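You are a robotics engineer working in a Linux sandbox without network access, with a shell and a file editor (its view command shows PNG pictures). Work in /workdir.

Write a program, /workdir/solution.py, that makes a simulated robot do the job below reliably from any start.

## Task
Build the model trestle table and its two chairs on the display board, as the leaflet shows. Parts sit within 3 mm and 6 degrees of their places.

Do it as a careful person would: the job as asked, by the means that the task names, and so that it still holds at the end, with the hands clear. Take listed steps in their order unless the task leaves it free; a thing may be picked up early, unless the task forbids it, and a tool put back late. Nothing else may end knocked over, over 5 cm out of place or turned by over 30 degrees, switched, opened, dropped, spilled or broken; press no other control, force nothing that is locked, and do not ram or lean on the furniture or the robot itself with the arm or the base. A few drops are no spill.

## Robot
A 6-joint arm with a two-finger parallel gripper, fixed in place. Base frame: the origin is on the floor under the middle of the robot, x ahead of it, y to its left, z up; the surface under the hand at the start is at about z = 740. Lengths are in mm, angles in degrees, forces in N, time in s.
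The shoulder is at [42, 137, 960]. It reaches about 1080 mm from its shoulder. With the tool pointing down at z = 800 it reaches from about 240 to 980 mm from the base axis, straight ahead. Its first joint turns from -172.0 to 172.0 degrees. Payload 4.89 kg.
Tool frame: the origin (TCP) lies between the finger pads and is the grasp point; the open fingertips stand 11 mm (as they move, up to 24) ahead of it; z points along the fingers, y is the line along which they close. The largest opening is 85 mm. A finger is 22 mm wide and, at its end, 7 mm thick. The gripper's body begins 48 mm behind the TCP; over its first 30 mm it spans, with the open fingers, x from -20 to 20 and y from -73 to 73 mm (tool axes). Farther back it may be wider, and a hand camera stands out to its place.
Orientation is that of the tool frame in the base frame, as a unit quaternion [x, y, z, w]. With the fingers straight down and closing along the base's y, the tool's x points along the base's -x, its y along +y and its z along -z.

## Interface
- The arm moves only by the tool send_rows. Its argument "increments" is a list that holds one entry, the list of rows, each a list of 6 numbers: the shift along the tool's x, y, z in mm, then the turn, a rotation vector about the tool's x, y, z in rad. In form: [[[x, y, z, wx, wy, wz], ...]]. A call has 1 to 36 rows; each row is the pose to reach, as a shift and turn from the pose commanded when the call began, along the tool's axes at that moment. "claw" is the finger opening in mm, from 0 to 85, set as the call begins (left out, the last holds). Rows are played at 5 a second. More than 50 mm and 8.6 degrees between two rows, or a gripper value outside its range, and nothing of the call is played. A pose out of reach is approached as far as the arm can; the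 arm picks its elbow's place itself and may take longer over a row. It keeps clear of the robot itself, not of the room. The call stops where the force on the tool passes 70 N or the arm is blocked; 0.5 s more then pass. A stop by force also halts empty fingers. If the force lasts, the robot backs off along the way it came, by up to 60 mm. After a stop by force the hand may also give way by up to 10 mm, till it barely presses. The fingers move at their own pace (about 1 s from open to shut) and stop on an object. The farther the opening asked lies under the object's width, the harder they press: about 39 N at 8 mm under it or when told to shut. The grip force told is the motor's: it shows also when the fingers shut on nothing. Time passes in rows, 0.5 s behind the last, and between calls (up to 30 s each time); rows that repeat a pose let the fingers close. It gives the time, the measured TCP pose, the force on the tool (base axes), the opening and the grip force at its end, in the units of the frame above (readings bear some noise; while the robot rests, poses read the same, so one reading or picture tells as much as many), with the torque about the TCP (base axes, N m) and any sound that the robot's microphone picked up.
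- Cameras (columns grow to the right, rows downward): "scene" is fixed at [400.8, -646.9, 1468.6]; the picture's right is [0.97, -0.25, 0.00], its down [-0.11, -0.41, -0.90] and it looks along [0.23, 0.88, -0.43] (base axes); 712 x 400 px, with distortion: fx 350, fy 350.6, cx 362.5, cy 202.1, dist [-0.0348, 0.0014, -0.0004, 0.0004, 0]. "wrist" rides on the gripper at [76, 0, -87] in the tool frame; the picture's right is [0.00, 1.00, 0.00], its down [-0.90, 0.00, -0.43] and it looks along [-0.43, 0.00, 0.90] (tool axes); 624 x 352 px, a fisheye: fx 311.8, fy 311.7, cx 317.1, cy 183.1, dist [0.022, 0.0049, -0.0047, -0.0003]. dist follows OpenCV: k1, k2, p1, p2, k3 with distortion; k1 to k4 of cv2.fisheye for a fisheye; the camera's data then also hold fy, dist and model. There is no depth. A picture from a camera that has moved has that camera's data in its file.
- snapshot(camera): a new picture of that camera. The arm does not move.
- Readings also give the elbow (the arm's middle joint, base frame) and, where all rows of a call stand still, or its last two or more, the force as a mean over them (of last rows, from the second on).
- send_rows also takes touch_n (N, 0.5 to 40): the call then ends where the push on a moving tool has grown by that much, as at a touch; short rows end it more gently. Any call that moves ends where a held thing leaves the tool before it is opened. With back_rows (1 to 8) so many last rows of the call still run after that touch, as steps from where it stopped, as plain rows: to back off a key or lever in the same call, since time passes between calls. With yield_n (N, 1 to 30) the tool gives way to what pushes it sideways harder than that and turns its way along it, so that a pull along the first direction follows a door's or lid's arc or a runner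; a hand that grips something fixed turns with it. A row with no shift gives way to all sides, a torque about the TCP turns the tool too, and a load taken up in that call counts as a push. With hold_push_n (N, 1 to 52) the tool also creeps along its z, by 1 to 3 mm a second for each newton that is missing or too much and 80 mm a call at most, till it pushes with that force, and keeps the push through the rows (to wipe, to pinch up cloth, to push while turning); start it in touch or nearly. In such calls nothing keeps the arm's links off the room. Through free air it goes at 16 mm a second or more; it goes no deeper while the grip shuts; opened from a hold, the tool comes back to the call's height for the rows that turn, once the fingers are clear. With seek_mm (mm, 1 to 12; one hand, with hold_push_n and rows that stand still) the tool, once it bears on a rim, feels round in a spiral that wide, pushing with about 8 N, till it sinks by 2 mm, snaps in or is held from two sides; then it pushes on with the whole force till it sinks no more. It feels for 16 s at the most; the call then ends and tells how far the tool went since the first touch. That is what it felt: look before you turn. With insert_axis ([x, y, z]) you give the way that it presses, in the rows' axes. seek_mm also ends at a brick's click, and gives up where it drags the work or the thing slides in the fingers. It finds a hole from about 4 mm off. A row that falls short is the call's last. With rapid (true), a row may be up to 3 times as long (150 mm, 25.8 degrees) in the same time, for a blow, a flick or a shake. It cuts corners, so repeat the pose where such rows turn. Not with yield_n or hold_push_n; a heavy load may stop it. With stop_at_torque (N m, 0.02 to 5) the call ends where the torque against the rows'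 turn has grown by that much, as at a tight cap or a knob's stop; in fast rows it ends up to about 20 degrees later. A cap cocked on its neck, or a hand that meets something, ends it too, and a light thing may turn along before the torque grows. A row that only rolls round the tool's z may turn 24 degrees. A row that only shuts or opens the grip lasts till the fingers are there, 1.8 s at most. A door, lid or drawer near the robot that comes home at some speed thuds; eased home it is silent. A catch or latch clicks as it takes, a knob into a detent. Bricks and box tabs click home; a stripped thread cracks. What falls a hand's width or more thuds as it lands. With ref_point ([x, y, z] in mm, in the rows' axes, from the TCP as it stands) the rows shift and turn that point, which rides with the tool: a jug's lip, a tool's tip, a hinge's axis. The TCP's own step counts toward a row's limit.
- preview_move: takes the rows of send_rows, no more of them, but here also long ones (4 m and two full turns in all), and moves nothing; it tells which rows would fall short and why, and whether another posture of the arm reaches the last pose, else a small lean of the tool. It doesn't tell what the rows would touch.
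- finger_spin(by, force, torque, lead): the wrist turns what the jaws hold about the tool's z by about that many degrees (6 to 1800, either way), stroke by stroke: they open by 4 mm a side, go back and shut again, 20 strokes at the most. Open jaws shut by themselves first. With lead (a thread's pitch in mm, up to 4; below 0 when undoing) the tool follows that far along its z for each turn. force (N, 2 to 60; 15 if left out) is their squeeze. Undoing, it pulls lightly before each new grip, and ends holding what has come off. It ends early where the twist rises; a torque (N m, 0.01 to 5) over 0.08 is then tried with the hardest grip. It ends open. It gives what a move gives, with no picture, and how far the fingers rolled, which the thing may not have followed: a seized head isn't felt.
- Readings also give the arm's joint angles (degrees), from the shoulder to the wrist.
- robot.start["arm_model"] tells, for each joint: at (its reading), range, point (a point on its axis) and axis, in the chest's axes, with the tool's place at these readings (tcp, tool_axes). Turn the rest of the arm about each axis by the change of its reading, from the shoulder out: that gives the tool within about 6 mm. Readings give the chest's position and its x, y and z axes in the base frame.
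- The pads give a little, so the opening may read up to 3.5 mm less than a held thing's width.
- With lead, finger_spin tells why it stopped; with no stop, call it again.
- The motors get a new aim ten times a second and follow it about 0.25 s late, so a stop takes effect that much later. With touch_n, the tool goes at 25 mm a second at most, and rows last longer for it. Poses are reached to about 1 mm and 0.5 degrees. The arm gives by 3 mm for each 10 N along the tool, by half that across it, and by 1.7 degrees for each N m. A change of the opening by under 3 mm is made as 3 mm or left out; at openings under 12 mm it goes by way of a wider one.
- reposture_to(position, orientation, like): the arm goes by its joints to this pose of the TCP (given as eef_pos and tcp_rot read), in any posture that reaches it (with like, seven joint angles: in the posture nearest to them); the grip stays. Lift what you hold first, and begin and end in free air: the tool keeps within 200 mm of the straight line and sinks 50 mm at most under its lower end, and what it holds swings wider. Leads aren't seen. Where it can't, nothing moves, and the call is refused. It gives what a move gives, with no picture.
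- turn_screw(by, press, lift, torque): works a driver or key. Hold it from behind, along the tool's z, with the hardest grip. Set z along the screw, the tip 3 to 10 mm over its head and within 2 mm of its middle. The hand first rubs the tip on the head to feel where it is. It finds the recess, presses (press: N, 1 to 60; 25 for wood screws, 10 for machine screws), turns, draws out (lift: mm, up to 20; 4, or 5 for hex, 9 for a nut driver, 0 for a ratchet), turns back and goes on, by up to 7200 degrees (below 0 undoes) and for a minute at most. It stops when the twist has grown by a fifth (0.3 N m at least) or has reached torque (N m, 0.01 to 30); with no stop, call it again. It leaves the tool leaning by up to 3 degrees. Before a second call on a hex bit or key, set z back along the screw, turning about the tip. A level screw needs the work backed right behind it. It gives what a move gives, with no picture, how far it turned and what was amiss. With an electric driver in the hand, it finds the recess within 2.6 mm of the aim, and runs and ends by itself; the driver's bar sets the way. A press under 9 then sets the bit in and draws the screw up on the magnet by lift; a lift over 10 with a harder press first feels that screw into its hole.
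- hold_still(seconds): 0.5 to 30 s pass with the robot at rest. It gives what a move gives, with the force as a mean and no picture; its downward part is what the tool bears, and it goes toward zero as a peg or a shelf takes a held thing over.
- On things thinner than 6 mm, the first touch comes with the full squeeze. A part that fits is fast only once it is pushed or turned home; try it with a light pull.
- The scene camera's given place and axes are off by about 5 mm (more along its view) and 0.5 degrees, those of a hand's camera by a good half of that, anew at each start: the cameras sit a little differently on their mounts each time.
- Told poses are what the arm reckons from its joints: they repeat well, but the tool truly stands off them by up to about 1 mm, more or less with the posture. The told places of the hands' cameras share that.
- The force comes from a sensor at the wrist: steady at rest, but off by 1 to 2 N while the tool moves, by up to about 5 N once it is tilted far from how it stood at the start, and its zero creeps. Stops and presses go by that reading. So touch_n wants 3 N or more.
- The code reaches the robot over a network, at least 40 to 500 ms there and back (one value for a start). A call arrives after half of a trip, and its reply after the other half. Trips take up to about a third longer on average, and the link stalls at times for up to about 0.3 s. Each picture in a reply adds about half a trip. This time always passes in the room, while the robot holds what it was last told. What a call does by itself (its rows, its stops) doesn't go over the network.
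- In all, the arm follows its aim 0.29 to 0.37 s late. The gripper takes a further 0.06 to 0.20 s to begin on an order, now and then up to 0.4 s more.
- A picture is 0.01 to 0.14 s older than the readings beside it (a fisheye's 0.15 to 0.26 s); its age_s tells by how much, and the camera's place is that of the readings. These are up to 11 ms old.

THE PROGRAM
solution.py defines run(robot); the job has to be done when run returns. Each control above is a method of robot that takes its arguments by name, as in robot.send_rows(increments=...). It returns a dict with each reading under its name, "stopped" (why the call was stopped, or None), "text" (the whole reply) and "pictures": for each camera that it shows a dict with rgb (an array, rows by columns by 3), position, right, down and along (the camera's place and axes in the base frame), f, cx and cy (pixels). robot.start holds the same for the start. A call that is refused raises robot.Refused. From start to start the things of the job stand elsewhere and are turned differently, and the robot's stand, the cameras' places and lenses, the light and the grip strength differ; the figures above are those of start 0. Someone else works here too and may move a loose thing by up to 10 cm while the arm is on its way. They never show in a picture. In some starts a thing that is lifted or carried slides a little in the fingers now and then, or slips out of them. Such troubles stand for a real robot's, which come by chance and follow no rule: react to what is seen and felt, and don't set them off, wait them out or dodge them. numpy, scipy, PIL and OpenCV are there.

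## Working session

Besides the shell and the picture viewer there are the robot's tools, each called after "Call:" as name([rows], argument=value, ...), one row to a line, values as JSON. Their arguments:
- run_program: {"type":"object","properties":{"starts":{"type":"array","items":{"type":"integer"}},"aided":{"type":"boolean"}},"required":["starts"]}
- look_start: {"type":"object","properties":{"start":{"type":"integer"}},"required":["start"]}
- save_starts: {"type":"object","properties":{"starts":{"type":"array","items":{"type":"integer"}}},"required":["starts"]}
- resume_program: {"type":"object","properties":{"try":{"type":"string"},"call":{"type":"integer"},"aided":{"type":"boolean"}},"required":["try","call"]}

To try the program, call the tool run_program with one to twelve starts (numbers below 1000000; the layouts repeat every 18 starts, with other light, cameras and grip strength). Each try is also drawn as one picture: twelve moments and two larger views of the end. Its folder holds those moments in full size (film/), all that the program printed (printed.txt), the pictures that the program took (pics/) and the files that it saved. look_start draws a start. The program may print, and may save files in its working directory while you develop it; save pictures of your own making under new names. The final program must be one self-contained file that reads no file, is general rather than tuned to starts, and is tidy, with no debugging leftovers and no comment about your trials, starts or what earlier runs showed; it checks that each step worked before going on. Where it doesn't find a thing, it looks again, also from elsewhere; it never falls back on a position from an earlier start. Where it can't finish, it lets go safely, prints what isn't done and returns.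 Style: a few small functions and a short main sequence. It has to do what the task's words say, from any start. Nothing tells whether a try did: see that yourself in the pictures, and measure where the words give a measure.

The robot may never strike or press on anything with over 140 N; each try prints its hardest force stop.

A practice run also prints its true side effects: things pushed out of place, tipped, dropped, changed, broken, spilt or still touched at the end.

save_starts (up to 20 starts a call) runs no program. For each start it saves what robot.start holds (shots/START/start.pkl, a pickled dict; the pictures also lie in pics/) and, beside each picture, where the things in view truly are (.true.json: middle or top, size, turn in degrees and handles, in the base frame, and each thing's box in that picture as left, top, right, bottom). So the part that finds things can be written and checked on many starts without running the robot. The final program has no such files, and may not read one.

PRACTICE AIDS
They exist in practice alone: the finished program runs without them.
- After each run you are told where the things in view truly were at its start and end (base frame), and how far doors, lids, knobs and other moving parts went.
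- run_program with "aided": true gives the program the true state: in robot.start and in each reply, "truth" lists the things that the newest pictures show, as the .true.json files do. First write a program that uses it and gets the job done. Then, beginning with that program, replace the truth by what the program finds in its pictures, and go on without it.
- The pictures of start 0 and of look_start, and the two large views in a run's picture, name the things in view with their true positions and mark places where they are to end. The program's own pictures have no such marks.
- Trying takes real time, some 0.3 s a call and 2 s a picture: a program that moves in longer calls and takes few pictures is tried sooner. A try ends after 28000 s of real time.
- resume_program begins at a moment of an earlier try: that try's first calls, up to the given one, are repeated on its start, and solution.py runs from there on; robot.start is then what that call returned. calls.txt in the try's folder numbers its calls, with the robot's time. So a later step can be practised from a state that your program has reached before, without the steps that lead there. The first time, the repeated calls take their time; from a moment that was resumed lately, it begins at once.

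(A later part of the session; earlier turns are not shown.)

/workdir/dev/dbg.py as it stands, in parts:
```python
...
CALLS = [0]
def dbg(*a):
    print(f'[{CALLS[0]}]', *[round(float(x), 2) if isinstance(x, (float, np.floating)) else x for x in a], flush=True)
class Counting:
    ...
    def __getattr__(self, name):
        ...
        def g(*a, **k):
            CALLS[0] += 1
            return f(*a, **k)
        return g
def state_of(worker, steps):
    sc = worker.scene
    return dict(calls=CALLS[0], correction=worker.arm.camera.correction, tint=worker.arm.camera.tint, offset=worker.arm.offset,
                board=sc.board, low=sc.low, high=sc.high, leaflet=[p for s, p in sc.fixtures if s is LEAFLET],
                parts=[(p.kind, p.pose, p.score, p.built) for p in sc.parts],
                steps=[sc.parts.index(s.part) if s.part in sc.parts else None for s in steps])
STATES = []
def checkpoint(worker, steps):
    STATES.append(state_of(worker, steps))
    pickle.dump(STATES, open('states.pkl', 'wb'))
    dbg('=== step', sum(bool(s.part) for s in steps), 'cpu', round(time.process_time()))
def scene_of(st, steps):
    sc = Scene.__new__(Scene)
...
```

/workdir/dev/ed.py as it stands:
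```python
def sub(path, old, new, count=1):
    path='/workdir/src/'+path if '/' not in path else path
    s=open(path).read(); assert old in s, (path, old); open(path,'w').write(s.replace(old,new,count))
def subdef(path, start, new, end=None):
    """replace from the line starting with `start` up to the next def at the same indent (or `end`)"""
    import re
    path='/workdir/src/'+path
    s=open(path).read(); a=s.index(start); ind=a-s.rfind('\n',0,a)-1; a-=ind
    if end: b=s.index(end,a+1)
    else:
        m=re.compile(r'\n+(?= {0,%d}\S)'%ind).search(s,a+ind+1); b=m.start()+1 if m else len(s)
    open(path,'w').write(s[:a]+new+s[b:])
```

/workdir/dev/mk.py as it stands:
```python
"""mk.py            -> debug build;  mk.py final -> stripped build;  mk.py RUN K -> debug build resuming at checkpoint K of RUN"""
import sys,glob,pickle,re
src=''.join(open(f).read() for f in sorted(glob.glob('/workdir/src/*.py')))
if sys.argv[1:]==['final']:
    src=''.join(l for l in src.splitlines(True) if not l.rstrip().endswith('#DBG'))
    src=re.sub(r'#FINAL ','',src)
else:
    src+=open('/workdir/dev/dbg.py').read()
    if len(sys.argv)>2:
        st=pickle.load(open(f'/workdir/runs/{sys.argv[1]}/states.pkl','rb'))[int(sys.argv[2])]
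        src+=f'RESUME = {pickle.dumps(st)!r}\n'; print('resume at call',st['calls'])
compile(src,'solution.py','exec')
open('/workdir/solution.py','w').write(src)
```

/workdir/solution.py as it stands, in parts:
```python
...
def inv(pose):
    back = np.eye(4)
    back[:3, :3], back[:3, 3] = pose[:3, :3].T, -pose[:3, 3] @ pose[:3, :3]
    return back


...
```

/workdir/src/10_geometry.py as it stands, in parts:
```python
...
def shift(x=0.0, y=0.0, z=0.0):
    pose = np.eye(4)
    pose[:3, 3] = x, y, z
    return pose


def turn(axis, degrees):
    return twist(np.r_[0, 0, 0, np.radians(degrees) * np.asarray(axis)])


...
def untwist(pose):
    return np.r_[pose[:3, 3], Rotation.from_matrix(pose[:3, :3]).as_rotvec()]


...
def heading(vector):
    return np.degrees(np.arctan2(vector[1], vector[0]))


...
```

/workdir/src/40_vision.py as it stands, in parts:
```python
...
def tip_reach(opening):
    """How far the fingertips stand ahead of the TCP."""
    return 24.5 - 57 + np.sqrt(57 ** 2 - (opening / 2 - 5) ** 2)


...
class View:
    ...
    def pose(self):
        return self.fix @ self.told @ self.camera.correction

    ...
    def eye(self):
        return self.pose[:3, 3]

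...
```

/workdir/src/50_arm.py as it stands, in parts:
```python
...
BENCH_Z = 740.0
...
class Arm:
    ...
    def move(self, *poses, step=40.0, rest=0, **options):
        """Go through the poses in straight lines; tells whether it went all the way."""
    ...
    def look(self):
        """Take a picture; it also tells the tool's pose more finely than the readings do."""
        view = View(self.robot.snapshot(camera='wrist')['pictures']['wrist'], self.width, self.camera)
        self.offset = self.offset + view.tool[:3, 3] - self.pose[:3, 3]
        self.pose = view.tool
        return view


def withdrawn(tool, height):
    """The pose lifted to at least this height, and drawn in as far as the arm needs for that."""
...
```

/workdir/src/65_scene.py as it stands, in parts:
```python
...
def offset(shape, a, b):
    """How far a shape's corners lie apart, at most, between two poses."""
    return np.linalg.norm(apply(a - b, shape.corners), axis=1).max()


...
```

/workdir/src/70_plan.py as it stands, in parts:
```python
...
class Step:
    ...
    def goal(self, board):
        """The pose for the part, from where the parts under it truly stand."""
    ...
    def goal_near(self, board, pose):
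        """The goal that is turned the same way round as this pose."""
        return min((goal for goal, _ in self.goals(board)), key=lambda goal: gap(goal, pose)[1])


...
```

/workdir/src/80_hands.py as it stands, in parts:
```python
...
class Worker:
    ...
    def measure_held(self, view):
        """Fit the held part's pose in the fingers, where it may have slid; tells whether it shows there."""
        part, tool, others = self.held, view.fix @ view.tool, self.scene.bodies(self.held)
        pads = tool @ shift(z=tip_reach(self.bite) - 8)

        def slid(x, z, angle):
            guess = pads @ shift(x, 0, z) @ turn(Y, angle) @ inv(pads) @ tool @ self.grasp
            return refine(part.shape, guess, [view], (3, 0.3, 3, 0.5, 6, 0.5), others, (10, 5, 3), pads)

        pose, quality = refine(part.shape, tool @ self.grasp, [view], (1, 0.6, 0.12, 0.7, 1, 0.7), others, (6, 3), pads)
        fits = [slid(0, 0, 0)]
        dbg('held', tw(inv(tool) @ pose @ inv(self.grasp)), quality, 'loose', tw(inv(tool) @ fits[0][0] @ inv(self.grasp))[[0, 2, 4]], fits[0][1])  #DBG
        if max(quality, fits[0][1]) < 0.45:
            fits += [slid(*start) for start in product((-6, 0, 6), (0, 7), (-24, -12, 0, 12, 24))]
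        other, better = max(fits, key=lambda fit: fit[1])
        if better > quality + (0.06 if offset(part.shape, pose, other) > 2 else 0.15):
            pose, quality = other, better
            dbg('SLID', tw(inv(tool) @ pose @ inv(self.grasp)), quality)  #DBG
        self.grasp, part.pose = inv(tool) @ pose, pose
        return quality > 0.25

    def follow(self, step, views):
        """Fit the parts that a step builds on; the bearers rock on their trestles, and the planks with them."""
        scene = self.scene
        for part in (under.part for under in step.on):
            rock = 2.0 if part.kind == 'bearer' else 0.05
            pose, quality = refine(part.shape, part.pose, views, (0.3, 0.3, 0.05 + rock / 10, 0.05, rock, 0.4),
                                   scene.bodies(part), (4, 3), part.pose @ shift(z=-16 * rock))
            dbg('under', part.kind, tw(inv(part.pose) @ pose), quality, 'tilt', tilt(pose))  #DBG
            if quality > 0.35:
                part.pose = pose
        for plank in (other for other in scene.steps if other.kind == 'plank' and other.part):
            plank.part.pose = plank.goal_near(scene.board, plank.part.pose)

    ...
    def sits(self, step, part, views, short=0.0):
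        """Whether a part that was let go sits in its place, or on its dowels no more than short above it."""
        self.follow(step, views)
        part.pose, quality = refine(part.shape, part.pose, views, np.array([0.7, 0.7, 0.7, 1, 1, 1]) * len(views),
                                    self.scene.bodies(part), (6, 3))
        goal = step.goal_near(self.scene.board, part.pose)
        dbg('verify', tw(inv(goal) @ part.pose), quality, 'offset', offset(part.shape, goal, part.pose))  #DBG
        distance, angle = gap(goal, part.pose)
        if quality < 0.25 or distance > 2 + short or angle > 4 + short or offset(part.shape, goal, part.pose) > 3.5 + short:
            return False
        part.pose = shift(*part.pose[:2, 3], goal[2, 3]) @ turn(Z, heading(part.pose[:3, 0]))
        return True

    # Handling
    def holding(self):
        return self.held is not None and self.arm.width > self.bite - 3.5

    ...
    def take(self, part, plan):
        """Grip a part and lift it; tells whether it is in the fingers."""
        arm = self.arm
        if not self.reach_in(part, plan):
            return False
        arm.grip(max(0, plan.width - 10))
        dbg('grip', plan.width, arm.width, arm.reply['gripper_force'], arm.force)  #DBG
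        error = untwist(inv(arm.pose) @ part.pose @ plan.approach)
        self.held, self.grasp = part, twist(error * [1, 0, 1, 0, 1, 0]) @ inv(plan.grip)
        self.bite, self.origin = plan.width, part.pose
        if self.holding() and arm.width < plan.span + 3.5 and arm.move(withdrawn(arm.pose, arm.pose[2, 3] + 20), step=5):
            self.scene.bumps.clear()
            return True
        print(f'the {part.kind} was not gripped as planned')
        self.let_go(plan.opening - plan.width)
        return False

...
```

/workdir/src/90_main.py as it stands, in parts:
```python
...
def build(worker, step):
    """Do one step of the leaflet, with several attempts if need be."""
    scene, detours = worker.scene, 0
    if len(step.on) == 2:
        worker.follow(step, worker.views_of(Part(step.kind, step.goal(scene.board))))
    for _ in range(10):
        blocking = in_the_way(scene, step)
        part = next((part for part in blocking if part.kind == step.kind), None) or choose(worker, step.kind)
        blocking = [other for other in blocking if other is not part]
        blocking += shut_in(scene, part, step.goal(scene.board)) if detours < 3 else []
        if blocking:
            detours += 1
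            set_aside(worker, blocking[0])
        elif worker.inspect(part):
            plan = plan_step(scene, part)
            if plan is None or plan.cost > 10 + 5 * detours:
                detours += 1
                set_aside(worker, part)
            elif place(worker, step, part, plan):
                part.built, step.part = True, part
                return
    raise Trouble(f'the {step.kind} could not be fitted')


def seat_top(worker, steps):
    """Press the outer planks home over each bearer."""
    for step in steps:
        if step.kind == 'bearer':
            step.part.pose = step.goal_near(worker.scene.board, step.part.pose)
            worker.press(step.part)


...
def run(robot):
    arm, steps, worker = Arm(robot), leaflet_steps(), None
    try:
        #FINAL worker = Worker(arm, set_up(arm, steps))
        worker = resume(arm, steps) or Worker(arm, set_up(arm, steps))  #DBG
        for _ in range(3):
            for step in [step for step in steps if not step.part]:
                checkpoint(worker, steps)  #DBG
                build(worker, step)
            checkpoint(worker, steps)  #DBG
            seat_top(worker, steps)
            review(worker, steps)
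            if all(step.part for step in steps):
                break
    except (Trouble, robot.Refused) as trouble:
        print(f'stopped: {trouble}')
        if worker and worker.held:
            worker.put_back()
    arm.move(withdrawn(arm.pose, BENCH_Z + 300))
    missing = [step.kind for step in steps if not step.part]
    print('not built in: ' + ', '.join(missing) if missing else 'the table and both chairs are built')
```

```bash
cd /workdir && cat > /tmp/e.py <<'EOF'
import sys; sys.path.insert(0,'/workdir/dev')
from ed import *
sub('80_hands.py',"        part.pose = shift(*part.pose[:2, 3], goal[2, 3]) @ turn(Z, heading(part.pose[:3, 0]))\n",
"""        part.pose = shift(*part.pose[:2, 3], goal[2, 3]) @ turn(Z, heading(part.pose[:3, 0]))
        part.pose = part.pose @ inv(goal) @ step.goal(self.scene.board)
""")
sub('80_hands.py',"plank.goal_near(scene.board, plank.part.pose)","plank.goal(scene.board)")
sub('90_main.py',"step.goal_near(worker.scene.board, step.part.pose)","step.goal(worker.scene.board)")
sub('80_hands.py',"        error = untwist(inv(arm.pose) @ part.pose @ plan.approach)\n","        reference = arm.look()\n        error = untwist(inv(arm.pose) @ part.pose @ plan.approach)\n")
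sub('80_hands.py',"        if self.holding() and arm.width < plan.span","        note('ref', self)  #DBG\n        if self.holding() and arm.width < plan.span")
sub('80_hands.py',"        pads = tool @ shift(z=tip_reach(self.bite) - 8)\n","        pads = tool @ shift(z=tip_reach(self.bite) - 8)\n        note('held', self, view)  #DBG\n")
sub('80_hands.py',"""        if max(quality, fits[0][1]) < 0.45:
            fits += [slid(*start) for start in product((-6, 0, 6), (0, 7), (-24, -12, 0, 12, 24))]
""","""        if max(quality, fits[0][1]) < 0.45 and quality > 0.2:
            fits += [slid(*start) for start in product((0,), (0, 3), (-8, -4, 4, 8))]
""")
sub('80_hands.py',"(0.06 if offset(part.shape, pose, other) > 2 else 0.15)","(0.08 if offset(part.shape, pose, other) > 2.8 else 0.2)")
sub('80_hands.py',"        return quality > 0.25\n","        return quality > 0.1\n")
sub('90_main.py',"    for _ in range(10):\n        blocking","    for _ in range(7):\n        blocking")
sub('90_main.py',"    arm.move(withdrawn(arm.pose, BENCH_Z + 300))\n","    arm.move(withdrawn(arm.pose, BENCH_Z + 300))\n    flush()  #DBG\n")
sub('/workdir/dev/dbg.py',"            return f(*a, **k)\n","""            r = f(*a, **k)
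            if name == 'snapshot' and r.get('truth') is not None: TRUTH[CALLS[0]] = r['truth']
            return r
""")
sub('/workdir/dev/dbg.py',"STATES = []\n","""STATES, NOTES, TRUTH = [], [], {}
def note(tag, worker, view=None):
    NOTES.append(dict(state_of(worker, worker.scene.steps), tag=tag, grasp=worker.grasp, bite=worker.bite, width=worker.arm.width,
                      held=worker.scene.parts.index(worker.held) if worker.held in worker.scene.parts else None, fix=view.fix if view else np.eye(4)))
def flush():
    pickle.dump(dict(notes=NOTES, truth=TRUTH), open('notes.pkl', 'wb'))
""")
sub('/workdir/dev/dbg.py',"    dbg('=== step'","    flush()\n    dbg('=== step'")
EOF
python /tmp/e.py && python dev/mk.py
```

```text
(no output)
```

Call:
run_program(starts=[15,1,2,4,5,6], aided=true)

```text
start 15: the program ran to its end; ended at 1271 s after 508 calls; force stops 0; side effects: none; picture: runs/017_start15/film.png
truly, at the start (base frame, mm): table foot middle [508.0, 157.0, 750.0], turned 44.0 degrees; lower arch middle [886.0, 193.0, 766.0], turned -100.0 degrees; upper arch middle [771.0, 409.0, 759.0], turned -110.0 degrees; table bearer middle [284.0, 421.0, 760.0], turned 50.0 degrees; chair frame middle [611.0, 297.0, 769.0], turned -141.0 degrees; chair splat middle [734.0, 361.0, 776.0], turned -43.0 degrees; crest rail middle [628.0, 199.0, 748.0], turned -106.0 degrees; leather seat middle [804.0, 22.0, 747.0], turned -55.0 degrees; table foot middle [705.0, -11.0, 750.0], turned -120.0 degrees; lower arch middle [842.0, 123.0, 766.0], turned -106.0 degrees; upper arch middle [735.0, 495.0, 759.0], turned 120.0 degrees; table bearer middle [336.0, 440.0, 760.0], turned 53.0 degrees; chair frame middle [732.0, 155.0,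 769.0], turned -108.0 degrees; chair splat middle [804.0, 296.0, 776.0], turned -43.0 degrees; crest rail middle [619.0, 97.0, 748.0], turned 140.0 degrees; leather seat middle [411.0, 331.0, 747.0], turned 160.0 degrees
truly, at the end (base frame, mm): table foot middle [429.0, 512.0, 764.0], turned 135.0 degrees; lower arch middle [430.0, 512.0, 792.0], turned -45.0 degrees; chair frame middle [601.0, 490.0, 777.0], turned -45.0 degrees; chair splat middle [534.0, 589.0, 830.0], turned -45.0 degrees; crest rail middle [534.0, 589.0, 864.0], turned -44.0 degrees; leather seat middle [517.0, 570.0, 809.0], turned -45.0 degrees; table bearer middle [539.0, 400.0, 843.0], turned 135.0 degrees; chair frame middle [519.0, 573.0, 777.0], turned -45.0 degrees; chair splat middle [616.0, 506.0, 830.0], turned -45.0 degrees; crest rail middle [616.0, 506.0, 864.0], turned 135.0 degrees; leather seat middle [599.0, 487.0, 809.0], turned 135.0 degrees; table plank middle [484.0, 455.0, 848.0], turned 134.0 degrees; table plank middle [517.0, 488.0, 848.0], turned 134.0 degrees; table plank middle [452.0, 423.0, 848.0], turned 134.0 degrees; display board middle [507.0, 479.0, 751.0], turned -45.0 degrees; short batten rest middle [322.0, 420.0, 746.0], turned -37.0 degrees
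 bearer [-0. -0.  0. -0. -0. -0.] 0.0 tilt 3.9
[467] under bearer [-0.  0. -0. -0. -0.  0.] 0.0 tilt 3.05
[467] in? 1.33
[471] fix [ 0.01  0.15 -0.01 -0.01  0.   -0.  ] 0.58
[473] fix [-0.18 -0.2  -0.06  0.01 -0.01 -0.02] 0.53
[473] under bearer [-0. -0.  0. -0. -0. -0.] 0.0 tilt 3.9
[473] under bearer [-0.  0. -0. -0. -0.  0.] 0.0 tilt 3.05
[473] verify [ 0.59 -2.05 -3.34  1.78 -0.5   0.2 ] 0.69 offset 5.89
[473] === step 20 cpu 68
[475] pressed [ 0.21  0.3  -0.5   0.08 -0.41  0.17] 85.2 stopped in row 18:
[478] pressed [-0.32  0.47 -0.7   0.32 -0.13 -0.2 ] 85.2 stopped in row 17:
[481] fix [ 0.13  0.02  0.17 -0.01  0.01  0.01] 0.64
[483] fix [ 0.13  0.04 -0.07 -0.    0.01  0.02] 0.61
[483] under frame [-0.04  0.2  -0.   -0.   -0.   -0.03] 0.59 tilt 0.02
[483] verify [ 0.43 -0.34  1.22 -0.15 -0.09 -0.11] 0.69 offset 1.41
[485] fix [-0.16 -0.14 -0.01  0.   -0.01 -0.  ] 0.63
[487] fix [-0.05 -0.07 -0.08  0.   -0.    0.01] 0.62
[487] under frame [-0.08  0.09 -0.   -0.   -0.   -0.06] 0.73 tilt 0.03
[487] verify [ 0.51  0.4   0.07  0.01  0.09 -0.22] 0.75 offset 0.76
[489] fix [ 0.05  0.01 -0.05  0.    0.   -0.02] 0.59
[491] fix [-0.22 -0.05 -0.05  0.   -0.01  0.01] 0.59
[491] under splat [ 0.07 -0.24 -0.    0.    0.   -0.06] 0.44 tilt 0.02
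[491] verify [-0.05  0.34 -0.07  1.01 -0.21  0.09] 0.6 offset 0.41
[493] fix [-0.02 -0.13 -0.04  0.01 -0.   -0.  ] 0.6
[495] fix [-0.07 -0.04 -0.04  0.   -0.    0.01] 0.59
[495] under splat [-0.04 -0.05 -0.    0.   -0.    0.07] 0.33 tilt 0.03
[495] verify [ 0.18  0.85  0.1   0.77 -0.03 -0.16] 0.67 offset 0.96
[497] fix [ 0.01 -0.04  0.01  0.    0.    0.  ] 0.5
[499] fix [-0.04  0.1  -0.06 -0.   -0.   -0.  ] 0.46
[499] under bearer [-0.06 -0.02 -0.    0.   -0.11  0.02] 0.2 tilt 0.11
[499] under bearer [ 0.05 -0.02  0.    0.    0.1   0.01] 0.21 tilt 0.1
[499] verify [ 0.49  0.07 -0.68 -0.07 -0.04 -0.35] 0.82 offset 1.34
[501] fix [ 0.13  0.01  0.09 -0.    0.01 -0.  ] 0.57
[503] fix [-0.07  0.09 -0.01 -0.   -0.    0.  ] 0.58
[503] under bearer [ 0.04 -0.04 -0.01  0.    0.08 -0.01] 0.23 tilt 0.08
[503] under bearer [ 0. -0. -0.  0.  0. -0.] 0.02 tilt 0.0
[503] verify [ 0.89 -1.02 -0.71 -0.35  0.07 -0.81] 0.82 offset 3.25
[505] fix [-0.15  0.22  0.   -0.01 -0.01 -0.02] 0.6
[507] fix [-0.23 -0.05 -0.11  0.01 -0.01 -0.04] 0.54
[507] under bearer [0. 0. 0. 0. 0. 0.] 0.0 tilt 0.0
[507] under bearer [0. 0. 0. 0. 0. 0.] 0.0 tilt 0.0
[507] verify [ 0.65 -0.07 -0.46  0.13 -0.05 -0.61] 0.87 offset 1.74
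the table and both chairs are built

start 1: the program ran to its end; ended at 1063 s after 500 calls; force stops 0; side effects: none; picture: runs/017_start1/film.png
truly, at the start (base frame, mm): table foot middle [792.0, 159.0, 750.0], turned 166.0 degrees; lower arch middle [499.0, 332.0, 766.0], turned 127.0 degrees; upper arch middle [820.0, 508.0, 759.0], turned 76.0 degrees; table bearer middle [287.0, 469.0, 748.0], turned 45.0 degrees; chair frame middle [637.0, 375.0, 769.0], turned -125.0 degrees; chair splat middle [772.0, 479.0, 776.0], turned -45.0 degrees; crest rail middle [575.0, 315.0, 748.0], turned -163.0 degrees; leather seat middle [900.0, 464.0, 747.0], turned 88.0 degrees; table foot middle [641.0, 216.0, 750.0], turned 42.0 degrees; lower arch middle [571.0, 222.0, 766.0], turned 44.0 degrees; upper arch middle [740.0, 267.0, 759.0], turned 144.0 degrees; table bearer middle [339.0, 513.0, 758.0], turned 77.0 degrees; chair frame middle [730.0, 337.0, 769.0], turned -45.0 degrees; chair splat middle [840.0, 412.0, 776.0], turned -45.0 degrees; crest rail middle [660.0, 257.0, 748.0], turned 117.0 degrees; leather seat middle [970.0, 332.0, 747.0], turned -147.0 degrees
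truly, at the end (base frame, mm): table foot middle [575.0, 507.0, 764.0], turned 135.0 degrees; lower arch middle [499.0, 332.0, 766.0], turned 127.0 degrees; upper arch middle [820.0, 508.0, 759.0], turned 76.0 degrees; table bearer middle [287.0, 469.0, 748.0], turned 45.0 degrees; chair frame middle [636.0, 596.0, 777.0], turned -45.0 degrees; chair splat middle [651.0, 611.0, 830.0], turned -46.0 degrees; crest rail middle [651.0, 611.0, 864.0], turned 134.0 degrees; leather seat middle [633.0, 594.0, 809.0], turned 135.0 degrees; table foot middle [465.0, 617.0, 764.0], turned 135.0 degrees; lower arch middle [465.0, 617.0, 792.0], turned 135.0 degrees; upper arch middle [740.0, 267.0, 759.0], turned 144.0 degrees; table bearer middle [339.0, 513.0, 758.0], turned 77.0 degrees; chair frame middle [555.0, 679.0, 777.0], turned -45.0 degrees; chair splat middle [570.0, 693.0, 830.0], turned -45.0 degrees; crest rail middle [570.0, 693.0, 864.0], turned 136.0 degrees; leather seat middle [552.0, 676.0, 809.0], turned 135.0 degrees
.21  0.03 -0.02 -0.15  0.27] [-0.3  0.   1. ] None
[258] grip 17.4 18.1 28.1 [-0.5 -0.1  1.1]
[262] fix [ 0.27 -0.34 -0.07 -0.01 -0.01 -0.  ] 0.67
[262] held [-0.01  0.42 -0.01  0.08 -0.08  0.01] 0.73 loose [ 0.25 -0.47  0.12] 0.74
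[264] fix [ 0.14 -0.42  0.37 -0.    0.    0.01] 0.65
[264] held [-0.   -0.01 -0.01 -0.06 -0.12  0.04] 0.73 loose [ 0.23 -0.42  0.04] 0.74
[265] insert err [ 0.04  0.24  0.08 -0.14  0.05  0.16] [ 0.4 -0.6  0.9] [0.1, 0.06, 0.0] stopped in row 13: None
[266] fix [ 0.11 -0.3   0.12 -0.01 -0.    0.  ] 0.64
[266] held [ 0.01 -0.   -0.   -0.1  -0.14 -0.03] 0.7 loose [ 0.02 -0.   -0.15] 0.7
[266] in? 0.5
[269] fix [-0.07 -0.08  0.22 -0.   -0.01 -0.01] 0.65
[269] verify [ 0.04  0.37  0.12  0.24 -0.46 -0.14] 0.71 offset 0.65
[269] === step 10 cpu 40
the lower is not where it was seen
[281] settle 0.17 0.2 0.06
[281] inspect lower [ 0.01  0.74  0.12  1.23 -0.11  0.75] 0.75 z -0.0 tilt 0.0
[281] plan lower [  0.     0.    41.17   0.   180.01   0.  ] 13.7 27.7 0.96 0.0
[283] pregrasp [ 0.47  0.11  0.    0.    0.   -0.  ] 0.81
[284] down [-0.94 -0.24  0.12  0.21 -0.09 -0.03] [-0.4 -0.5  0.7] None
[285] grip 13.7 14.1 28.6 [-0.2 -0.5  1. ]
[289] fix [ 0.09 -0.03  0.25 -0.01  0.01 -0.02] 0.67
[289] held [-0.26  0.32 -0.01 -0.25  0.44  0.35] 0.5 loose [-0.16 -0.42  0.8 ] 0.46
[289] under foot [-0.05 -0.06  0.    0.   -0.    0.04] 0.63 tilt 0.0
[291] fix [ 0.03 -0.11  0.12  0.02  0.01 -0.01] 0.67
[291] held [-0.11 -0.   -0.   -0.03  0.09  0.09] 0.61 loose [ 0.11 -0.41  0.18] 0.6
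[291] under foot [-0.03  0.12  0.   -0.   -0.    0.03] 0.58 tilt 0.0
[292] insert err [-0.57 -0.44 -0.01 -0.04  0.1  -0.09] [ 0.2 -0.4  1.4] [0.05, 0.0, 0.0] stopped in row 13: None
[293] fix [-0.15 -0.22  0.32  0.    0.01  0.  ] 0.67
[293] held [-0.   -0.02 -0.    0.07  0.21 -0.07] 0.56 loose [-0.26  0.21  0.75] 0.57
[293] under foot [ 0.19 -0.06  0.   -0.   -0.    0.13] 0.56 tilt 0.0
[293] in? 0.36
[296] fix [ 0.05 -0.16  0.14 -0.01  0.01  0.01] 0.68
[296] under foot [ 0.06 -0.02  0.   -0.    0.    0.03] 0.67 tilt 0.0
[296] verify [-0.33 -0.19  0.49 -0.12  0.29  0.1 ] 0.69 offset 0.77
[296] === step 11 cpu 45
the lower is not where it was seen
the lower is not where it was seen
the lower is not where it was seen
the lower is not where it was seen
the lower is not where it was seen
the lower is not where it was seen
the lower is not where it was seen
stopped: the lower could not be fitted
not built in: lower, stretcher, upper, upper, bearer, bearer, plank, plank, plank

start 2: the program ran to its end; ended at 1068 s after 514 calls; force stops 0; side effects: none; picture: runs/017_start2/film.png
truly, at the start (base frame, mm): table foot middle [602.0, 225.0, 750.0], turned 43.0 degrees; lower arch middle [872.0, 108.0, 766.0], turned -49.0 degrees; upper arch middle [701.0, 636.0, 759.0], turned -121.0 degrees; table bearer middle [343.0, 493.0, 748.0], turned -88.0 degrees; chair frame middle [959.0, 360.0, 769.0], turned -41.0 degrees; chair splat middle [795.0, 458.0, 776.0], turned -45.0 degrees; crest rail middle [711.0, 221.0, 748.0], turned -116.0 degrees; leather seat middle [763.0, 297.0, 747.0], turned 151.0 degrees; table foot middle [693.0, 111.0, 750.0], turned 45.0 degrees; lower arch middle [892.0, 298.0, 766.0], turned 167.0 degrees; upper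 arch middle [856.0, 504.0, 759.0], turned -175.0 degrees; table bearer middle [545.0, 375.0, 756.0], turned 46.0 degrees; chair frame middle [664.0, 333.0, 769.0], turned -53.0 degrees; chair splat middle [864.0, 390.0, 776.0], turned -45.0 degrees; crest rail middle [799.0, 136.0, 748.0], turned -144.0 degrees; leather seat middle [818.0, 243.0, 747.0], turned -52.0 degrees
truly, at the end (base frame, mm): table foot middle [610.0, 472.0, 764.0], turned 135.0 degrees; lower arch middle [500.0, 582.0, 792.0], turned -45.0 degrees; chair frame middle [672.0, 562.0, 777.0], turned -45.0 degrees; chair splat middle [605.0, 659.0, 830.0], turned -45.0 degrees; crest rail middle [604.0, 659.0, 864.0], turned -45.0 degrees; leather seat middle [587.0, 641.0, 809.0], turned 135.0 degrees; table foot middle [500.0, 582.0, 764.0], turned 135.0 degrees; lower arch middle [610.0, 472.0, 792.0], turned 135.0 degrees; table bearer middle [610.0, 471.0, 843.0], turned 135.0 degrees; chair frame middle [590.0, 644.0, 777.0], turned -45.0 degrees; chair splat middle [687.0, 577.0, 830.0], turned -45.0 degrees; crest rail middle [687.0, 576.0, 864.0], turned -45.0 degrees; leather seat middle [669.0, 558.0, 809.0], turned -45.0 degrees; table stretcher middle [555.0, 527.0, 800.0], turned 135.0 degrees; table plank middle [555.0, 527.0, 848.0], turned 135.0 degrees; table plank middle [588.0, 559.0, 848.0], turned 135.0 degrees
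 0.  0.] 0.0 tilt 3.83
[473] under bearer [ 0. -0.  0. -0.  0.  0.] 0.0 tilt 3.43
[473] in? 1.01
[477] fix [-0.03 -0.    0.01 -0.   -0.    0.  ] 0.67
[479] fix [ 0.09  0.12 -0.09  0.    0.   -0.02] 0.63
[479] under bearer [ 0.  0.  0. -0.  0.  0.] 0.0 tilt 3.83
[479] under bearer [ 0. -0.  0. -0.  0.  0.] 0.0 tilt 3.43
[479] verify [ 0.56 -1.98 -3.57  1.85 -0.01 -0.06] 0.71 offset 4.92
[479] === step 20 cpu 69
[481] pressed [-0.2  -0.18 -0.64 -0.09 -0.21  0.05] 85.2 stopped in row 17:
[484] pressed [-0.37  0.05 -0.71 -0.17  0.19  0.39] 85.2 stopped in row 17:
[487] fix [-0.11 -0.04  0.05  0.   -0.   -0.01] 0.7
[489] fix [ 0.28  0.14 -0.03 -0.    0.01 -0.  ] 0.65
[489] under frame [ 0.08 -0.    0.    0.    0.   -0.03] 0.63 tilt 0.03
[489] verify [ 0.32 -0.76  1.36 -0.18  0.08 -0.52] 0.74 offset 1.68
[491] fix [-0.01 -0.08  0.02  0.   -0.    0.  ] 0.67
[493] fix [-0.03 -0.04 -0.11 -0.   -0.    0.  ] 0.68
[493] under frame [-0.05 -0.12  0.    0.   -0.    0.01] 0.71 tilt 0.03
[493] verify [ 0.26 -0.08  0.02 -0.01 -0.01  0.07] 0.75 offset 0.3
[495] fix [-0.06 -0.01  0.05 -0.   -0.   -0.02] 0.68
[497] fix [ 0.11  0.14 -0.05 -0.01  0.    0.01] 0.63
[497] under splat [ 0.04 -0.15 -0.    0.    0.    0.07] 0.53 tilt 0.03
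[497] verify [-0.24  0.22  0.53 -0.17 -0.5  -0.67] 0.65 offset 0.91
[499] fix [-0.09 -0.1  -0.04  0.01 -0.   -0.02] 0.64
[501] fix [ 0.19  0.13 -0.19 -0.01  0.01 -0.01] 0.66
[501] under splat [ 0.01 -0.23 -0.    0.    0.   -0.04] 0.51 tilt 0.02
[501] verify [ 0.24 -0.19  0.41 -1.79 -0.14  0.5 ] 0.6 offset 0.89
[503] fix [ 0.01 -0.1   0.01  0.    0.    0.02] 0.56
[505] fix [ 0.05 -0.   -0.04  0.    0.    0.01] 0.56
[505] under bearer [-0.   -0.01 -0.    0.   -0.    0.01] 0.19 tilt 0.0
[505] under bearer [ 0.02 -0.01  0.    0.    0.04  0.01] 0.14 tilt 0.04
[505] verify [ 0.18  0.5  -0.44  0.09 -0.08 -0.6 ] 0.83 offset 2.0
[507] fix [-0.07 -0.07  0.02  0.   -0.   -0.01] 0.63
[509] fix [ 0.1   0.14 -0.03 -0.01  0.01 -0.  ] 0.65
[509] under bearer [ 0.03  0.01  0.   -0.    0.05 -0.01] 0.14 tilt 0.05
[509] under bearer [-0.07 -0.03  0.01  0.   -0.13 -0.02] 0.2 tilt 0.13
[509] verify [ 0.71  0.05 -0.49  0.11 -0.06 -0.33] 0.83 offset 1.3
[511] fix [-0.19  0.14 -0.03 -0.01 -0.01  0.  ] 0.7
[513] fix [ 0.07  0.09 -0.09 -0.    0.    0.  ] 0.68
[513] under bearer [-0.  0.  0.  0.  0.  0.] 0.0 tilt 0.0
[513] under bearer [ 0. -0.  0.  0.  0. -0.] 0.0 tilt 0.0
[513] verify [ 0.73  1.08 -0.51  0.   -0.07 -0.51] 0.88 offset 2.51
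the table and both chairs are built

start 4: the program ran to its end; ended at 493 s after 188 calls; force stops 0; side effects: none; picture: runs/017_start4/film.png
truly, at the start (base frame, mm): table foot middle [474.0, -283.0, 750.0], turned -45.0 degrees; lower arch middle [872.0, -434.0, 766.0], turned 49.0 degrees; upper arch middle [389.0, -546.0, 759.0], turned -177.0 degrees; table bearer middle [692.0, -24.0, 748.0], turned 120.0 degrees; chair frame middle [660.0, -647.0, 769.0], turned 179.0 degrees; chair splat middle [691.0, -489.0, 776.0], turned -135.0 degrees; crest rail middle [542.0, -354.0, 748.0], turned -20.0 degrees; leather seat middle [426.0, -584.0, 747.0], turned 57.0 degrees; table foot middle [371.0, -385.0, 750.0], turned -45.0 degrees; lower arch middle [571.0, -195.0, 766.0], turned 154.0 degrees; upper arch middle [466.0, -590.0, 761.0], turned -123.0 degrees; table bearer middle [684.0, -174.0, 760.0], turned 141.0 degrees; chair frame middle [555.0, -609.0, 769.0], turned 46.0 degrees; chair splat middle [624.0, -557.0, 776.0], turned -135.0 degrees; crest rail middle [536.0, -427.0, 748.0], turned 105.0 degrees; leather seat middle [393.0, -475.0, 747.0], turned -43.0 degrees
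truly, at the end (base frame, mm): lower arch middle [872.0, -434.0, 766.0], turned 49.0 degrees; upper arch middle [389.0, -546.0, 759.0], turned -177.0 degrees; table bearer middle [692.0, -24.0, 748.0], turned 120.0 degrees; chair frame middle [891.0, -271.0, 777.0], turned -135.0 degrees; chair splat middle [691.0, -489.0, 776.0], turned -135.0 degrees; leather seat middle [806.0, -351.0, 809.0], turned 45.0 degrees; table foot middle [371.0, -385.0, 750.0], turned -45.0 degrees; lower arch middle [571.0, -195.0, 766.0], turned 154.0 degrees; upper arch middle [461.0, -587.0, 759.0], turned -123.0 degrees; table bearer middle [684.0, -174.0, 760.0], turned 141.0 degrees; chair frame middle [809.0, -353.0, 777.0], turned -135.0 degrees; chair splat middle [624.0, -557.0, 776.0], turned -135.0 degrees; leather seat middle [888.0, -269.0, 809.0], turned 45.0 degrees; table stretcher middle [898.0, 85.0, 756.0], turned -135.0 degrees; table plank middle [955.0, 28.0, 756.0], turned -135.0 degrees; table plank middle [1011.0, -28.0, 756.0], turned -135.0 degrees
 0.01  0.02] 0.65 tilt 0.01
[89] insert err [ 0.08 -0.32 -0.12  0.15  0.22 -0.11] [ 0.5 -0.2  1.1] [0.0, 0.05, -0.01] stopped in row 9:  None
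[90] fix [ 0.16 -0.03  0.04  0.03  0.    0.02] 0.67
[90] held [-0.05  0.05 -0.   -0.01 -0.17  0.01] 0.82 loose [ 0.02 -0.18 -0.04] 0.82
[90] under frame [ 0.04 -0.   -0.   -0.    0.   -0.02] 0.68 tilt 0.01
[90] in? 0.4
[93] fix [ 0.19 -0.11 -0.11  0.01  0.    0.01] 0.69
[93] under frame [-0.09  0.03 -0.   -0.    0.   -0.04] 0.77 tilt 0.02
[93] verify [-0.02 -0.05  0.46 -0.11  0.04  0.18] 0.64 offset 0.52
[93] === step 3 cpu 29
[97] settle 2.77 5.31 -2.49
[97] inspect seat [ 0.53 -0.66  1.   -5.56 -1.38  1.75] 0.54 z -0.0 tilt 0.0
[97] plan seat [  0.    10.75  30.06 113.45 113.45 -25.15] 43 57.0 7.92 0.0
[99] pregrasp [ 0.05 -0.01 -0.01 -0.    0.    0.52] 0.58
[100] down [-0.89  0.08 -0.09  0.11  0.01 -0.13] [ 0.2 -0.6 -0.1] None
[101] grip 43 42.9 20.9 [ 0.2 -0.5  0.4]
[105] fix [ 0.09  0.06 -0.03  0.01  0.    0.04] 0.71
[105] held [-0.02 -0.14  0.   -0.04  0.03 -0.05] 0.74 loose [-0.55  0.85 -0.17] 0.74
[105] under frame [ 0.04  0.02  0.   -0.   -0.   -0.  ] 0.66 tilt 0.0
[107] fix [ 0.11 -0.19  0.03  0.01  0.    0.03] 0.7
[107] held [ 0.02  0.05  0.   -0.05  0.05  0.03] 0.71 loose [-0.29  0.16  0.33] 0.71
[107] under frame [ 0.03 -0.07  0.    0.   -0.   -0.  ] 0.66 tilt 0.0
[108] insert err [-0.37 -0.55 -0.01  0.07  0.19 -0.14] [-0.1 -0.6  3.7] [0.01, 0.02, 0.06]  None
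[109] fix [ 0.12 -0.03  0.02 -0.01  0.01  0.02] 0.7
[109] held [-0.04  0.06  0.   -0.04  0.01 -0.01] 0.7 loose [-0.4   0.21  0.28] 0.71
[109] under frame [ 0.02  0.05  0.01 -0.   -0.    0.03] 0.67 tilt 0.0
[109] in? 0.55
[112] fix [ 0.04  0.04 -0.06 -0.02  0.    0.03] 0.71
[112] under frame [-0.03  0.1   0.01 -0.   -0.   -0.06] 0.71 tilt 0.01
[112] verify [-0.95 -0.44 -2.24  0.11 -0.06  0.08] 0.36 offset 2.52
[114] fix [-0.06  0.04 -0.23  0.01  0.01  0.  ] 0.72
[116] fix [ 0.06  0.02 -0.1   0.02  0.    0.02] 0.72
[116] under frame [-0.08  0.06 -0.   -0.   -0.    0.04] 0.71 tilt 0.01
[116] verify [-1.47  0.02 -1.98 -0.07 -0.1  -0.14] 0.67 offset 2.52
[118] fix [-0.04 -0.09 -0.06  0.01  0.    0.01] 0.72
[120] fix [ 0.15 -0.01  0.07  0.03  0.    0.01] 0.72
the seat is not where it was seen
[122] fix [ 0.2  -0.1  -0.21  0.01  0.02 -0.01] 0.72
[124] fix [ 0.32  0.02 -0.    0.01  0.01  0.02] 0.7
stopped: no seat was found
not built in: seat, splat, splat, crest, crest, foot, foot, lower, lower, stretcher, upper, upper, bearer, bearer, plank, plank, plank

start 5: the program ran to its end; ended at 1397 s after 658 calls; force stops 0; side effects: none; picture: runs/017_start5/film.png
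truly, at the start (base frame, mm): table foot middle [533.0, 307.0, 750.0], turned 65.0 degrees; lower arch middle [408.0, 337.0, 766.0], turned 14.0 degrees; upper arch middle [614.0, 182.0, 759.0], turned -48.0 degrees; table bearer middle [325.0, 419.0, 760.0], turned 49.0 degrees; chair frame middle [795.0, 644.0, 769.0], turned 48.0 degrees; chair splat middle [737.0, 444.0, 776.0], turned -45.0 degrees; crest rail middle [441.0, 379.0, 748.0], turned 150.0 degrees; leather seat middle [864.0, 197.0, 747.0], turned -137.0 degrees; table foot middle [727.0, 76.0, 750.0], turned -32.0 degrees; lower arch middle [885.0, 328.0, 766.0], turned 29.0 degrees; upper arch middle [668.0, 141.0, 759.0], turned -43.0 degrees; table bearer middle [241.0, 535.0, 748.0], turned -114.0 degrees; chair frame middle [772.0, 231.0, 769.0], turned 48.0 degrees; chair splat middle [805.0, 376.0, 776.0], turned -45.0 degrees; crest rail middle [651.0, 243.0, 748.0], turned -19.0 degrees; leather seat middle [896.0, 444.0, 747.0], turned 135.0 degrees
truly, at the end (base frame, mm): table foot middle [430.0, 582.0, 764.0], turned 135.0 degrees; lower arch middle [540.0, 472.0, 792.0], turned -45.0 degrees; upper arch middle [430.0, 582.0, 824.0], turned -45.0 degrees; table bearer middle [430.0, 582.0, 843.0], turned 135.0 degrees; chair frame middle [602.0, 561.0, 777.0], turned -45.0 degrees; chair splat middle [534.0, 658.0, 830.0], turned -45.0 degrees; crest rail middle [534.0, 658.0, 864.0], turned 135.0 degrees; leather seat middle [517.0, 640.0, 809.0], turned 135.0 degrees; table foot middle [540.0, 472.0, 764.0], turned -45.0 degrees; lower arch middle [430.0, 582.0, 792.0], turned 135.0 degrees; upper arch middle [541.0, 472.0, 824.0], turned -45.0 degrees; table bearer middle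 [597.0, 253.0, 746.0], turned -105.0 degrees; chair frame middle [519.0, 643.0, 777.0], turned -45.0 degrees; chair splat middle [617.0, 576.0, 830.0], turned -45.0 degrees; crest rail middle [617.0, 576.0, 864.0], turned -45.0 degrees; leather seat middle [599.0, 559.0, 809.0], turned 135.0 degrees
nspect bearer [ 0.37 -0.46 -0.33 -1.73  0.28 -0.17] 0.57 z 5.44 tilt 49.74
[530] settle 9.31 49.7 -0.87
[530] inspect bearer [-0.02 -0.15  0.05  0.04  0.08  0.12] 0.56 z 5.59 tilt 49.7
[530] aside bearer [-23.   -27.45   4.45   0.   127.29 127.29] 16.9 19.68 to [ 423.17 -160.5     5.91] 47.95
[532] pregrasp [ 0.14  0.31  0.36 -0.   -0.64  0.53] 0.57
[533] down [0.03 0.05 0.32 0.26 0.07 0.37] [-0.2  1.   0.9] None
[534] grip 8.9 8.8 41.6 [-0.1  1.2  0.9]
[538] set down [-0.45  0.83 -0.88 -0.06 -0.11  0.06] stopped in row 12: the force on the tool changed by as much  
[544] settle 9.14 49.21 -0.89
[544] inspect bearer [ 0.29  0.01 -0.84 -1.31  0.4  -0.12] 0.58 z 5.39 tilt 49.21
[569] settle 8.61 49.4 -1.05
[569] inspect bearer [-0.08  0.28 -0.21 -0.19 -0.22 -0.21] 0.58 z 5.05 tilt 49.4
[569] aside bearer [ 23.   -29.45   4.45   0.   127.29 127.29] 16.9 21.15 to [ 273.17 -145.5     5.91] 47.95
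[571] pregrasp [-0.27  0.44  0.52  0.01 -0.09  0.06] 0.65
[572] down [-0.28  0.47 -0.21  0.06 -0.29 -0.25] [-0.4  1.3  0.3] None
[573] grip 8.9 9.2 41.2 [-0.6  1.6  1. ]
[577] set down [-0.01  0.37 -0.11 -0.1  -0.08 -0.07] stopped in row 13: the force on the tool changed by as much  
[583] settle 8.5 49.72 -1.23
[583] inspect bearer [ 0.62 -0.36 -0.82 -1.87  0.19  0.14] 0.58 z 4.97 tilt 49.72
[608] settle 9.65 49.66 -0.66
[608] inspect bearer [-0.33 -0.75  0.49  0.05  0.17  0.24] 0.56 z 5.86 tilt 49.66
[608] aside bearer [ 23.   -27.45   4.45   0.   127.29 127.29] 16.9 19.68 to [ 423.17 -160.5     5.91] 47.95
[610] pregrasp [ 0.18 -0.06 -0.07  0.   -0.4   0.33] 0.57
[611] down [-0.43 -0.09  0.12 -0.05  0.05  0.01] [-0.7  0.7 -0.2] None
[612] grip 8.9 8.8 41.5 [-0.9  0.7  0.2]
[616] set down [-0.25  0.25 -0.5  -0.4   0.11  0.06] stopped in row 13: the force on the tool changed by as much  
[622] settle 9.07 49.53 -0.84
[622] inspect bearer [ 0.23  0.02 -0.04 -1.97  0.39 -0.25] 0.59 z 5.43 tilt 49.53
[647] settle 9.27 49.33 -0.97
[647] inspect bearer [-0.13 -0.08 -0.06  0.2   0.1   0.12] 0.58 z 5.46 tilt 49.33
[647] aside bearer [-23.   -27.45   4.45   0.   127.29 127.29] 16.9 19.64 to [ 273.17 -145.5     5.91] 47.95
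[649] pregrasp [-0.05  0.37  0.42  0.02 -0.19  0.15] 0.76
[650] down [0.53 0.07 0.51 0.05 0.27 0.32] [-0.9  0.8  0.2] None
[651] grip 8.9 9.2 41.5 [-0.5  0.9  0.1]
[655] set down [-0.04  0.35 -1.06  0.12  0.11 -0.05] stopped in row 12: the force on the tool changed by as much  
stopped: the bearer could not be fitted
not built in: bearer, plank, plank, plank

start 6: the program ran to its end; ended at 1333 s after 616 calls; force stops 0; side effects: none; picture: runs/017_start6/film.png
truly, at the start (base frame, mm): table foot middle [644.0, 17.0, 750.0], turned 154.0 degrees; lower arch middle [498.0, 110.0, 766.0], turned -66.0 degrees; upper arch middle [515.0, 617.0, 759.0], turned 26.0 degrees; table bearer middle [283.0, 360.0, 760.0], turned 50.0 degrees; chair frame middle [482.0, 311.0, 769.0], turned 38.0 degrees; chair splat middle [650.0, 425.0, 776.0], turned -46.0 degrees; crest rail middle [398.0, 300.0, 748.0], turned -17.0 degrees; leather seat middle [765.0, 182.0, 747.0], turned 167.0 degrees; table foot middle [557.0, 166.0, 750.0], turned -107.0 degrees; lower arch middle [573.0, 293.0, 766.0], turned -165.0 degrees; upper arch middle [642.0, 108.0, 747.0], turned 100.0 degrees; table bearer middle [306.0, 390.0, 760.0], turned 50.0 degrees; chair frame middle [741.0, 87.0, 769.0], turned -38.0 degrees; chair splat middle [716.0, 356.0, 776.0], turned -46.0 degrees; crest rail middle [453.0, 237.0, 748.0], turned -91.0 degrees; leather seat middle [682.0, 156.0, 747.0], turned 159.0 degrees
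truly, at the end (base frame, mm): table foot middle [434.0, 436.0, 764.0], turned 135.0 degrees; lower arch middle [323.0, 546.0, 792.0], turned -45.0 degrees; table bearer middle [434.0, 436.0, 843.0], turned 135.0 degrees; chair frame middle [495.0, 526.0, 777.0], turned -45.0 degrees; chair splat middle [428.0, 623.0, 830.0], turned -45.0 degrees; crest rail middle [509.0, 541.0, 864.0], turned -45.0 degrees; leather seat middle [410.0, 606.0, 809.0], turned -45.0 degrees; table foot middle [323.0, 546.0, 764.0], turned -45.0 degrees; lower arch middle [434.0, 436.0, 792.0], turned 135.0 degrees; chair frame middle [413.0, 608.0, 777.0], turned -45.0 degrees; chair splat middle [510.0, 541.0, 830.0], turned -45.0 degrees; crest rail middle [427.0, 623.0, 864.0], turned -45.0 degrees; leather seat middle [492.0, 523.0, 809.0], turned 135.0 degrees; table plank middle [411.0, 524.0, 848.0], turned 135.0 degrees; table plank middle [379.0, 491.0, 848.0], turned 135.0 degrees; table plank middle [346.0, 459.0, 848.0], turned 135.0 degrees
 -0.] 0.0 tilt 1.58
[575] under bearer [ 0.  0.  0.  0.  0. -0.] 0.0 tilt 3.56
[575] in? 1.43
[579] fix [-0.08  0.2   0.06 -0.01 -0.   -0.01] 0.63
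[581] fix [ 0.01  0.06 -0.07 -0.    0.    0.01] 0.41
[581] under bearer [-0. -0.  0.  0. -0. -0.] 0.0 tilt 1.58
[581] under bearer [ 0.  0.  0.  0.  0. -0.] 0.0 tilt 3.56
[581] verify [-0.1  -0.97 -2.72  1.15  0.68  0.  ] 0.86 offset 4.85
[581] === step 20 cpu 77
[583] pressed [-0.11  0.06 -0.37  0.11 -0.04  0.21] 85.1 stopped in row 18:
[586] pressed [-0.22  0.33 -0.61  0.09  0.21  0.14] 85.1 stopped in row 17:
[589] fix [ 0.12  0.12  0.03 -0.    0.   -0.  ] 0.67
[591] fix [-0.26  0.1  -0.33 -0.   -0.01 -0.  ] 0.62
[591] under frame [ 0.01  0.19  0.   -0.   -0.    0.13] 0.59 tilt 0.02
[591] verify [ 0.25  0.01  0.91  0.45  0.17 -0.21] 0.73 offset 1.16
[593] fix [ 0.15 -0.02 -0.01  0.    0.   -0.01] 0.65
[595] fix [ 0.14  0.05 -0.22 -0.    0.    0.01] 0.65
[595] under frame [ 0.03 -0.05 -0.    0.   -0.    0.01] 0.69 tilt 0.04
[595] verify [ 0.35  0.44  0.3   0.08  0.11 -0.48] 0.74 offset 0.87
[597] fix [ 0.08  0.01  0.04 -0.    0.01 -0.01] 0.63
[599] fix [-0.11  0.33 -0.15 -0.02 -0.    0.02] 0.62
[599] under splat [ 0.09 -0.08 -0.    0.    0.   -0.02] 0.59 tilt 0.04
[599] verify [-0.1  -0.35  0.39  0.51 -0.26 -0.22] 0.71 offset 0.84
[601] fix [-0.02 -0.08 -0.02  0.   -0.   -0.01] 0.64
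[603] fix [ 0.04  0.07 -0.17 -0.01  0.   -0.01] 0.62
[603] under splat [ 0.    0.18 -0.   -0.    0.    0.04] 0.38 tilt 0.0
[603] verify [ 0.3   0.87  0.32  1.18 -0.32 -0.26] 0.68 offset 1.09
[605] fix [ 0.7  -0.78 -0.01  0.04  0.04  0.02] 0.57
[607] fix [-0.01  0.01 -0.06  0.   -0.    0.  ] 0.53
[607] under bearer [-0.05 -0.01 -0.    0.   -0.08  0.01] 0.25 tilt 0.08
[607] under bearer [ 0.02 -0.01  0.    0.    0.04  0.01] 0.17 tilt 0.04
[607] verify [ 0.05  0.84 -0.42 -0.11 -0.07  0.14] 0.82 offset 1.21
[609] fix [-0.19  0.05 -0.01 -0.   -0.01 -0.01] 0.61
[611] fix [ 0.08  0.12 -0.06 -0.    0.01 -0.01] 0.64
[611] under bearer [ 0.05 -0.03 -0.01  0.    0.1  -0.01] 0.31 tilt 0.1
[611] under bearer [-0.    0.    0.   -0.   -0.   -0.01] 0.13 tilt 0.0
[611] verify [-0.11 -0.43 -0.55 -0.09  0.03  0.07] 0.82 offset 0.8
[613] fix [-0.17  0.18  0.04 -0.01 -0.01 -0.01] 0.65
[615] fix [-0.15  0.01 -0.07  0.   -0.01 -0.01] 0.6
[615] under bearer [ 0. -0.  0.  0.  0. -0.] 0.0 tilt 0.0
[615] under bearer [ 0.  0.  0.  0.  0. -0.] 0.0 tilt 0.0
[615] verify [ 0.28  1.07 -0.5   0.31 -0.08  0.  ] 0.85 offset 1.37
the table and both chairs are built
```

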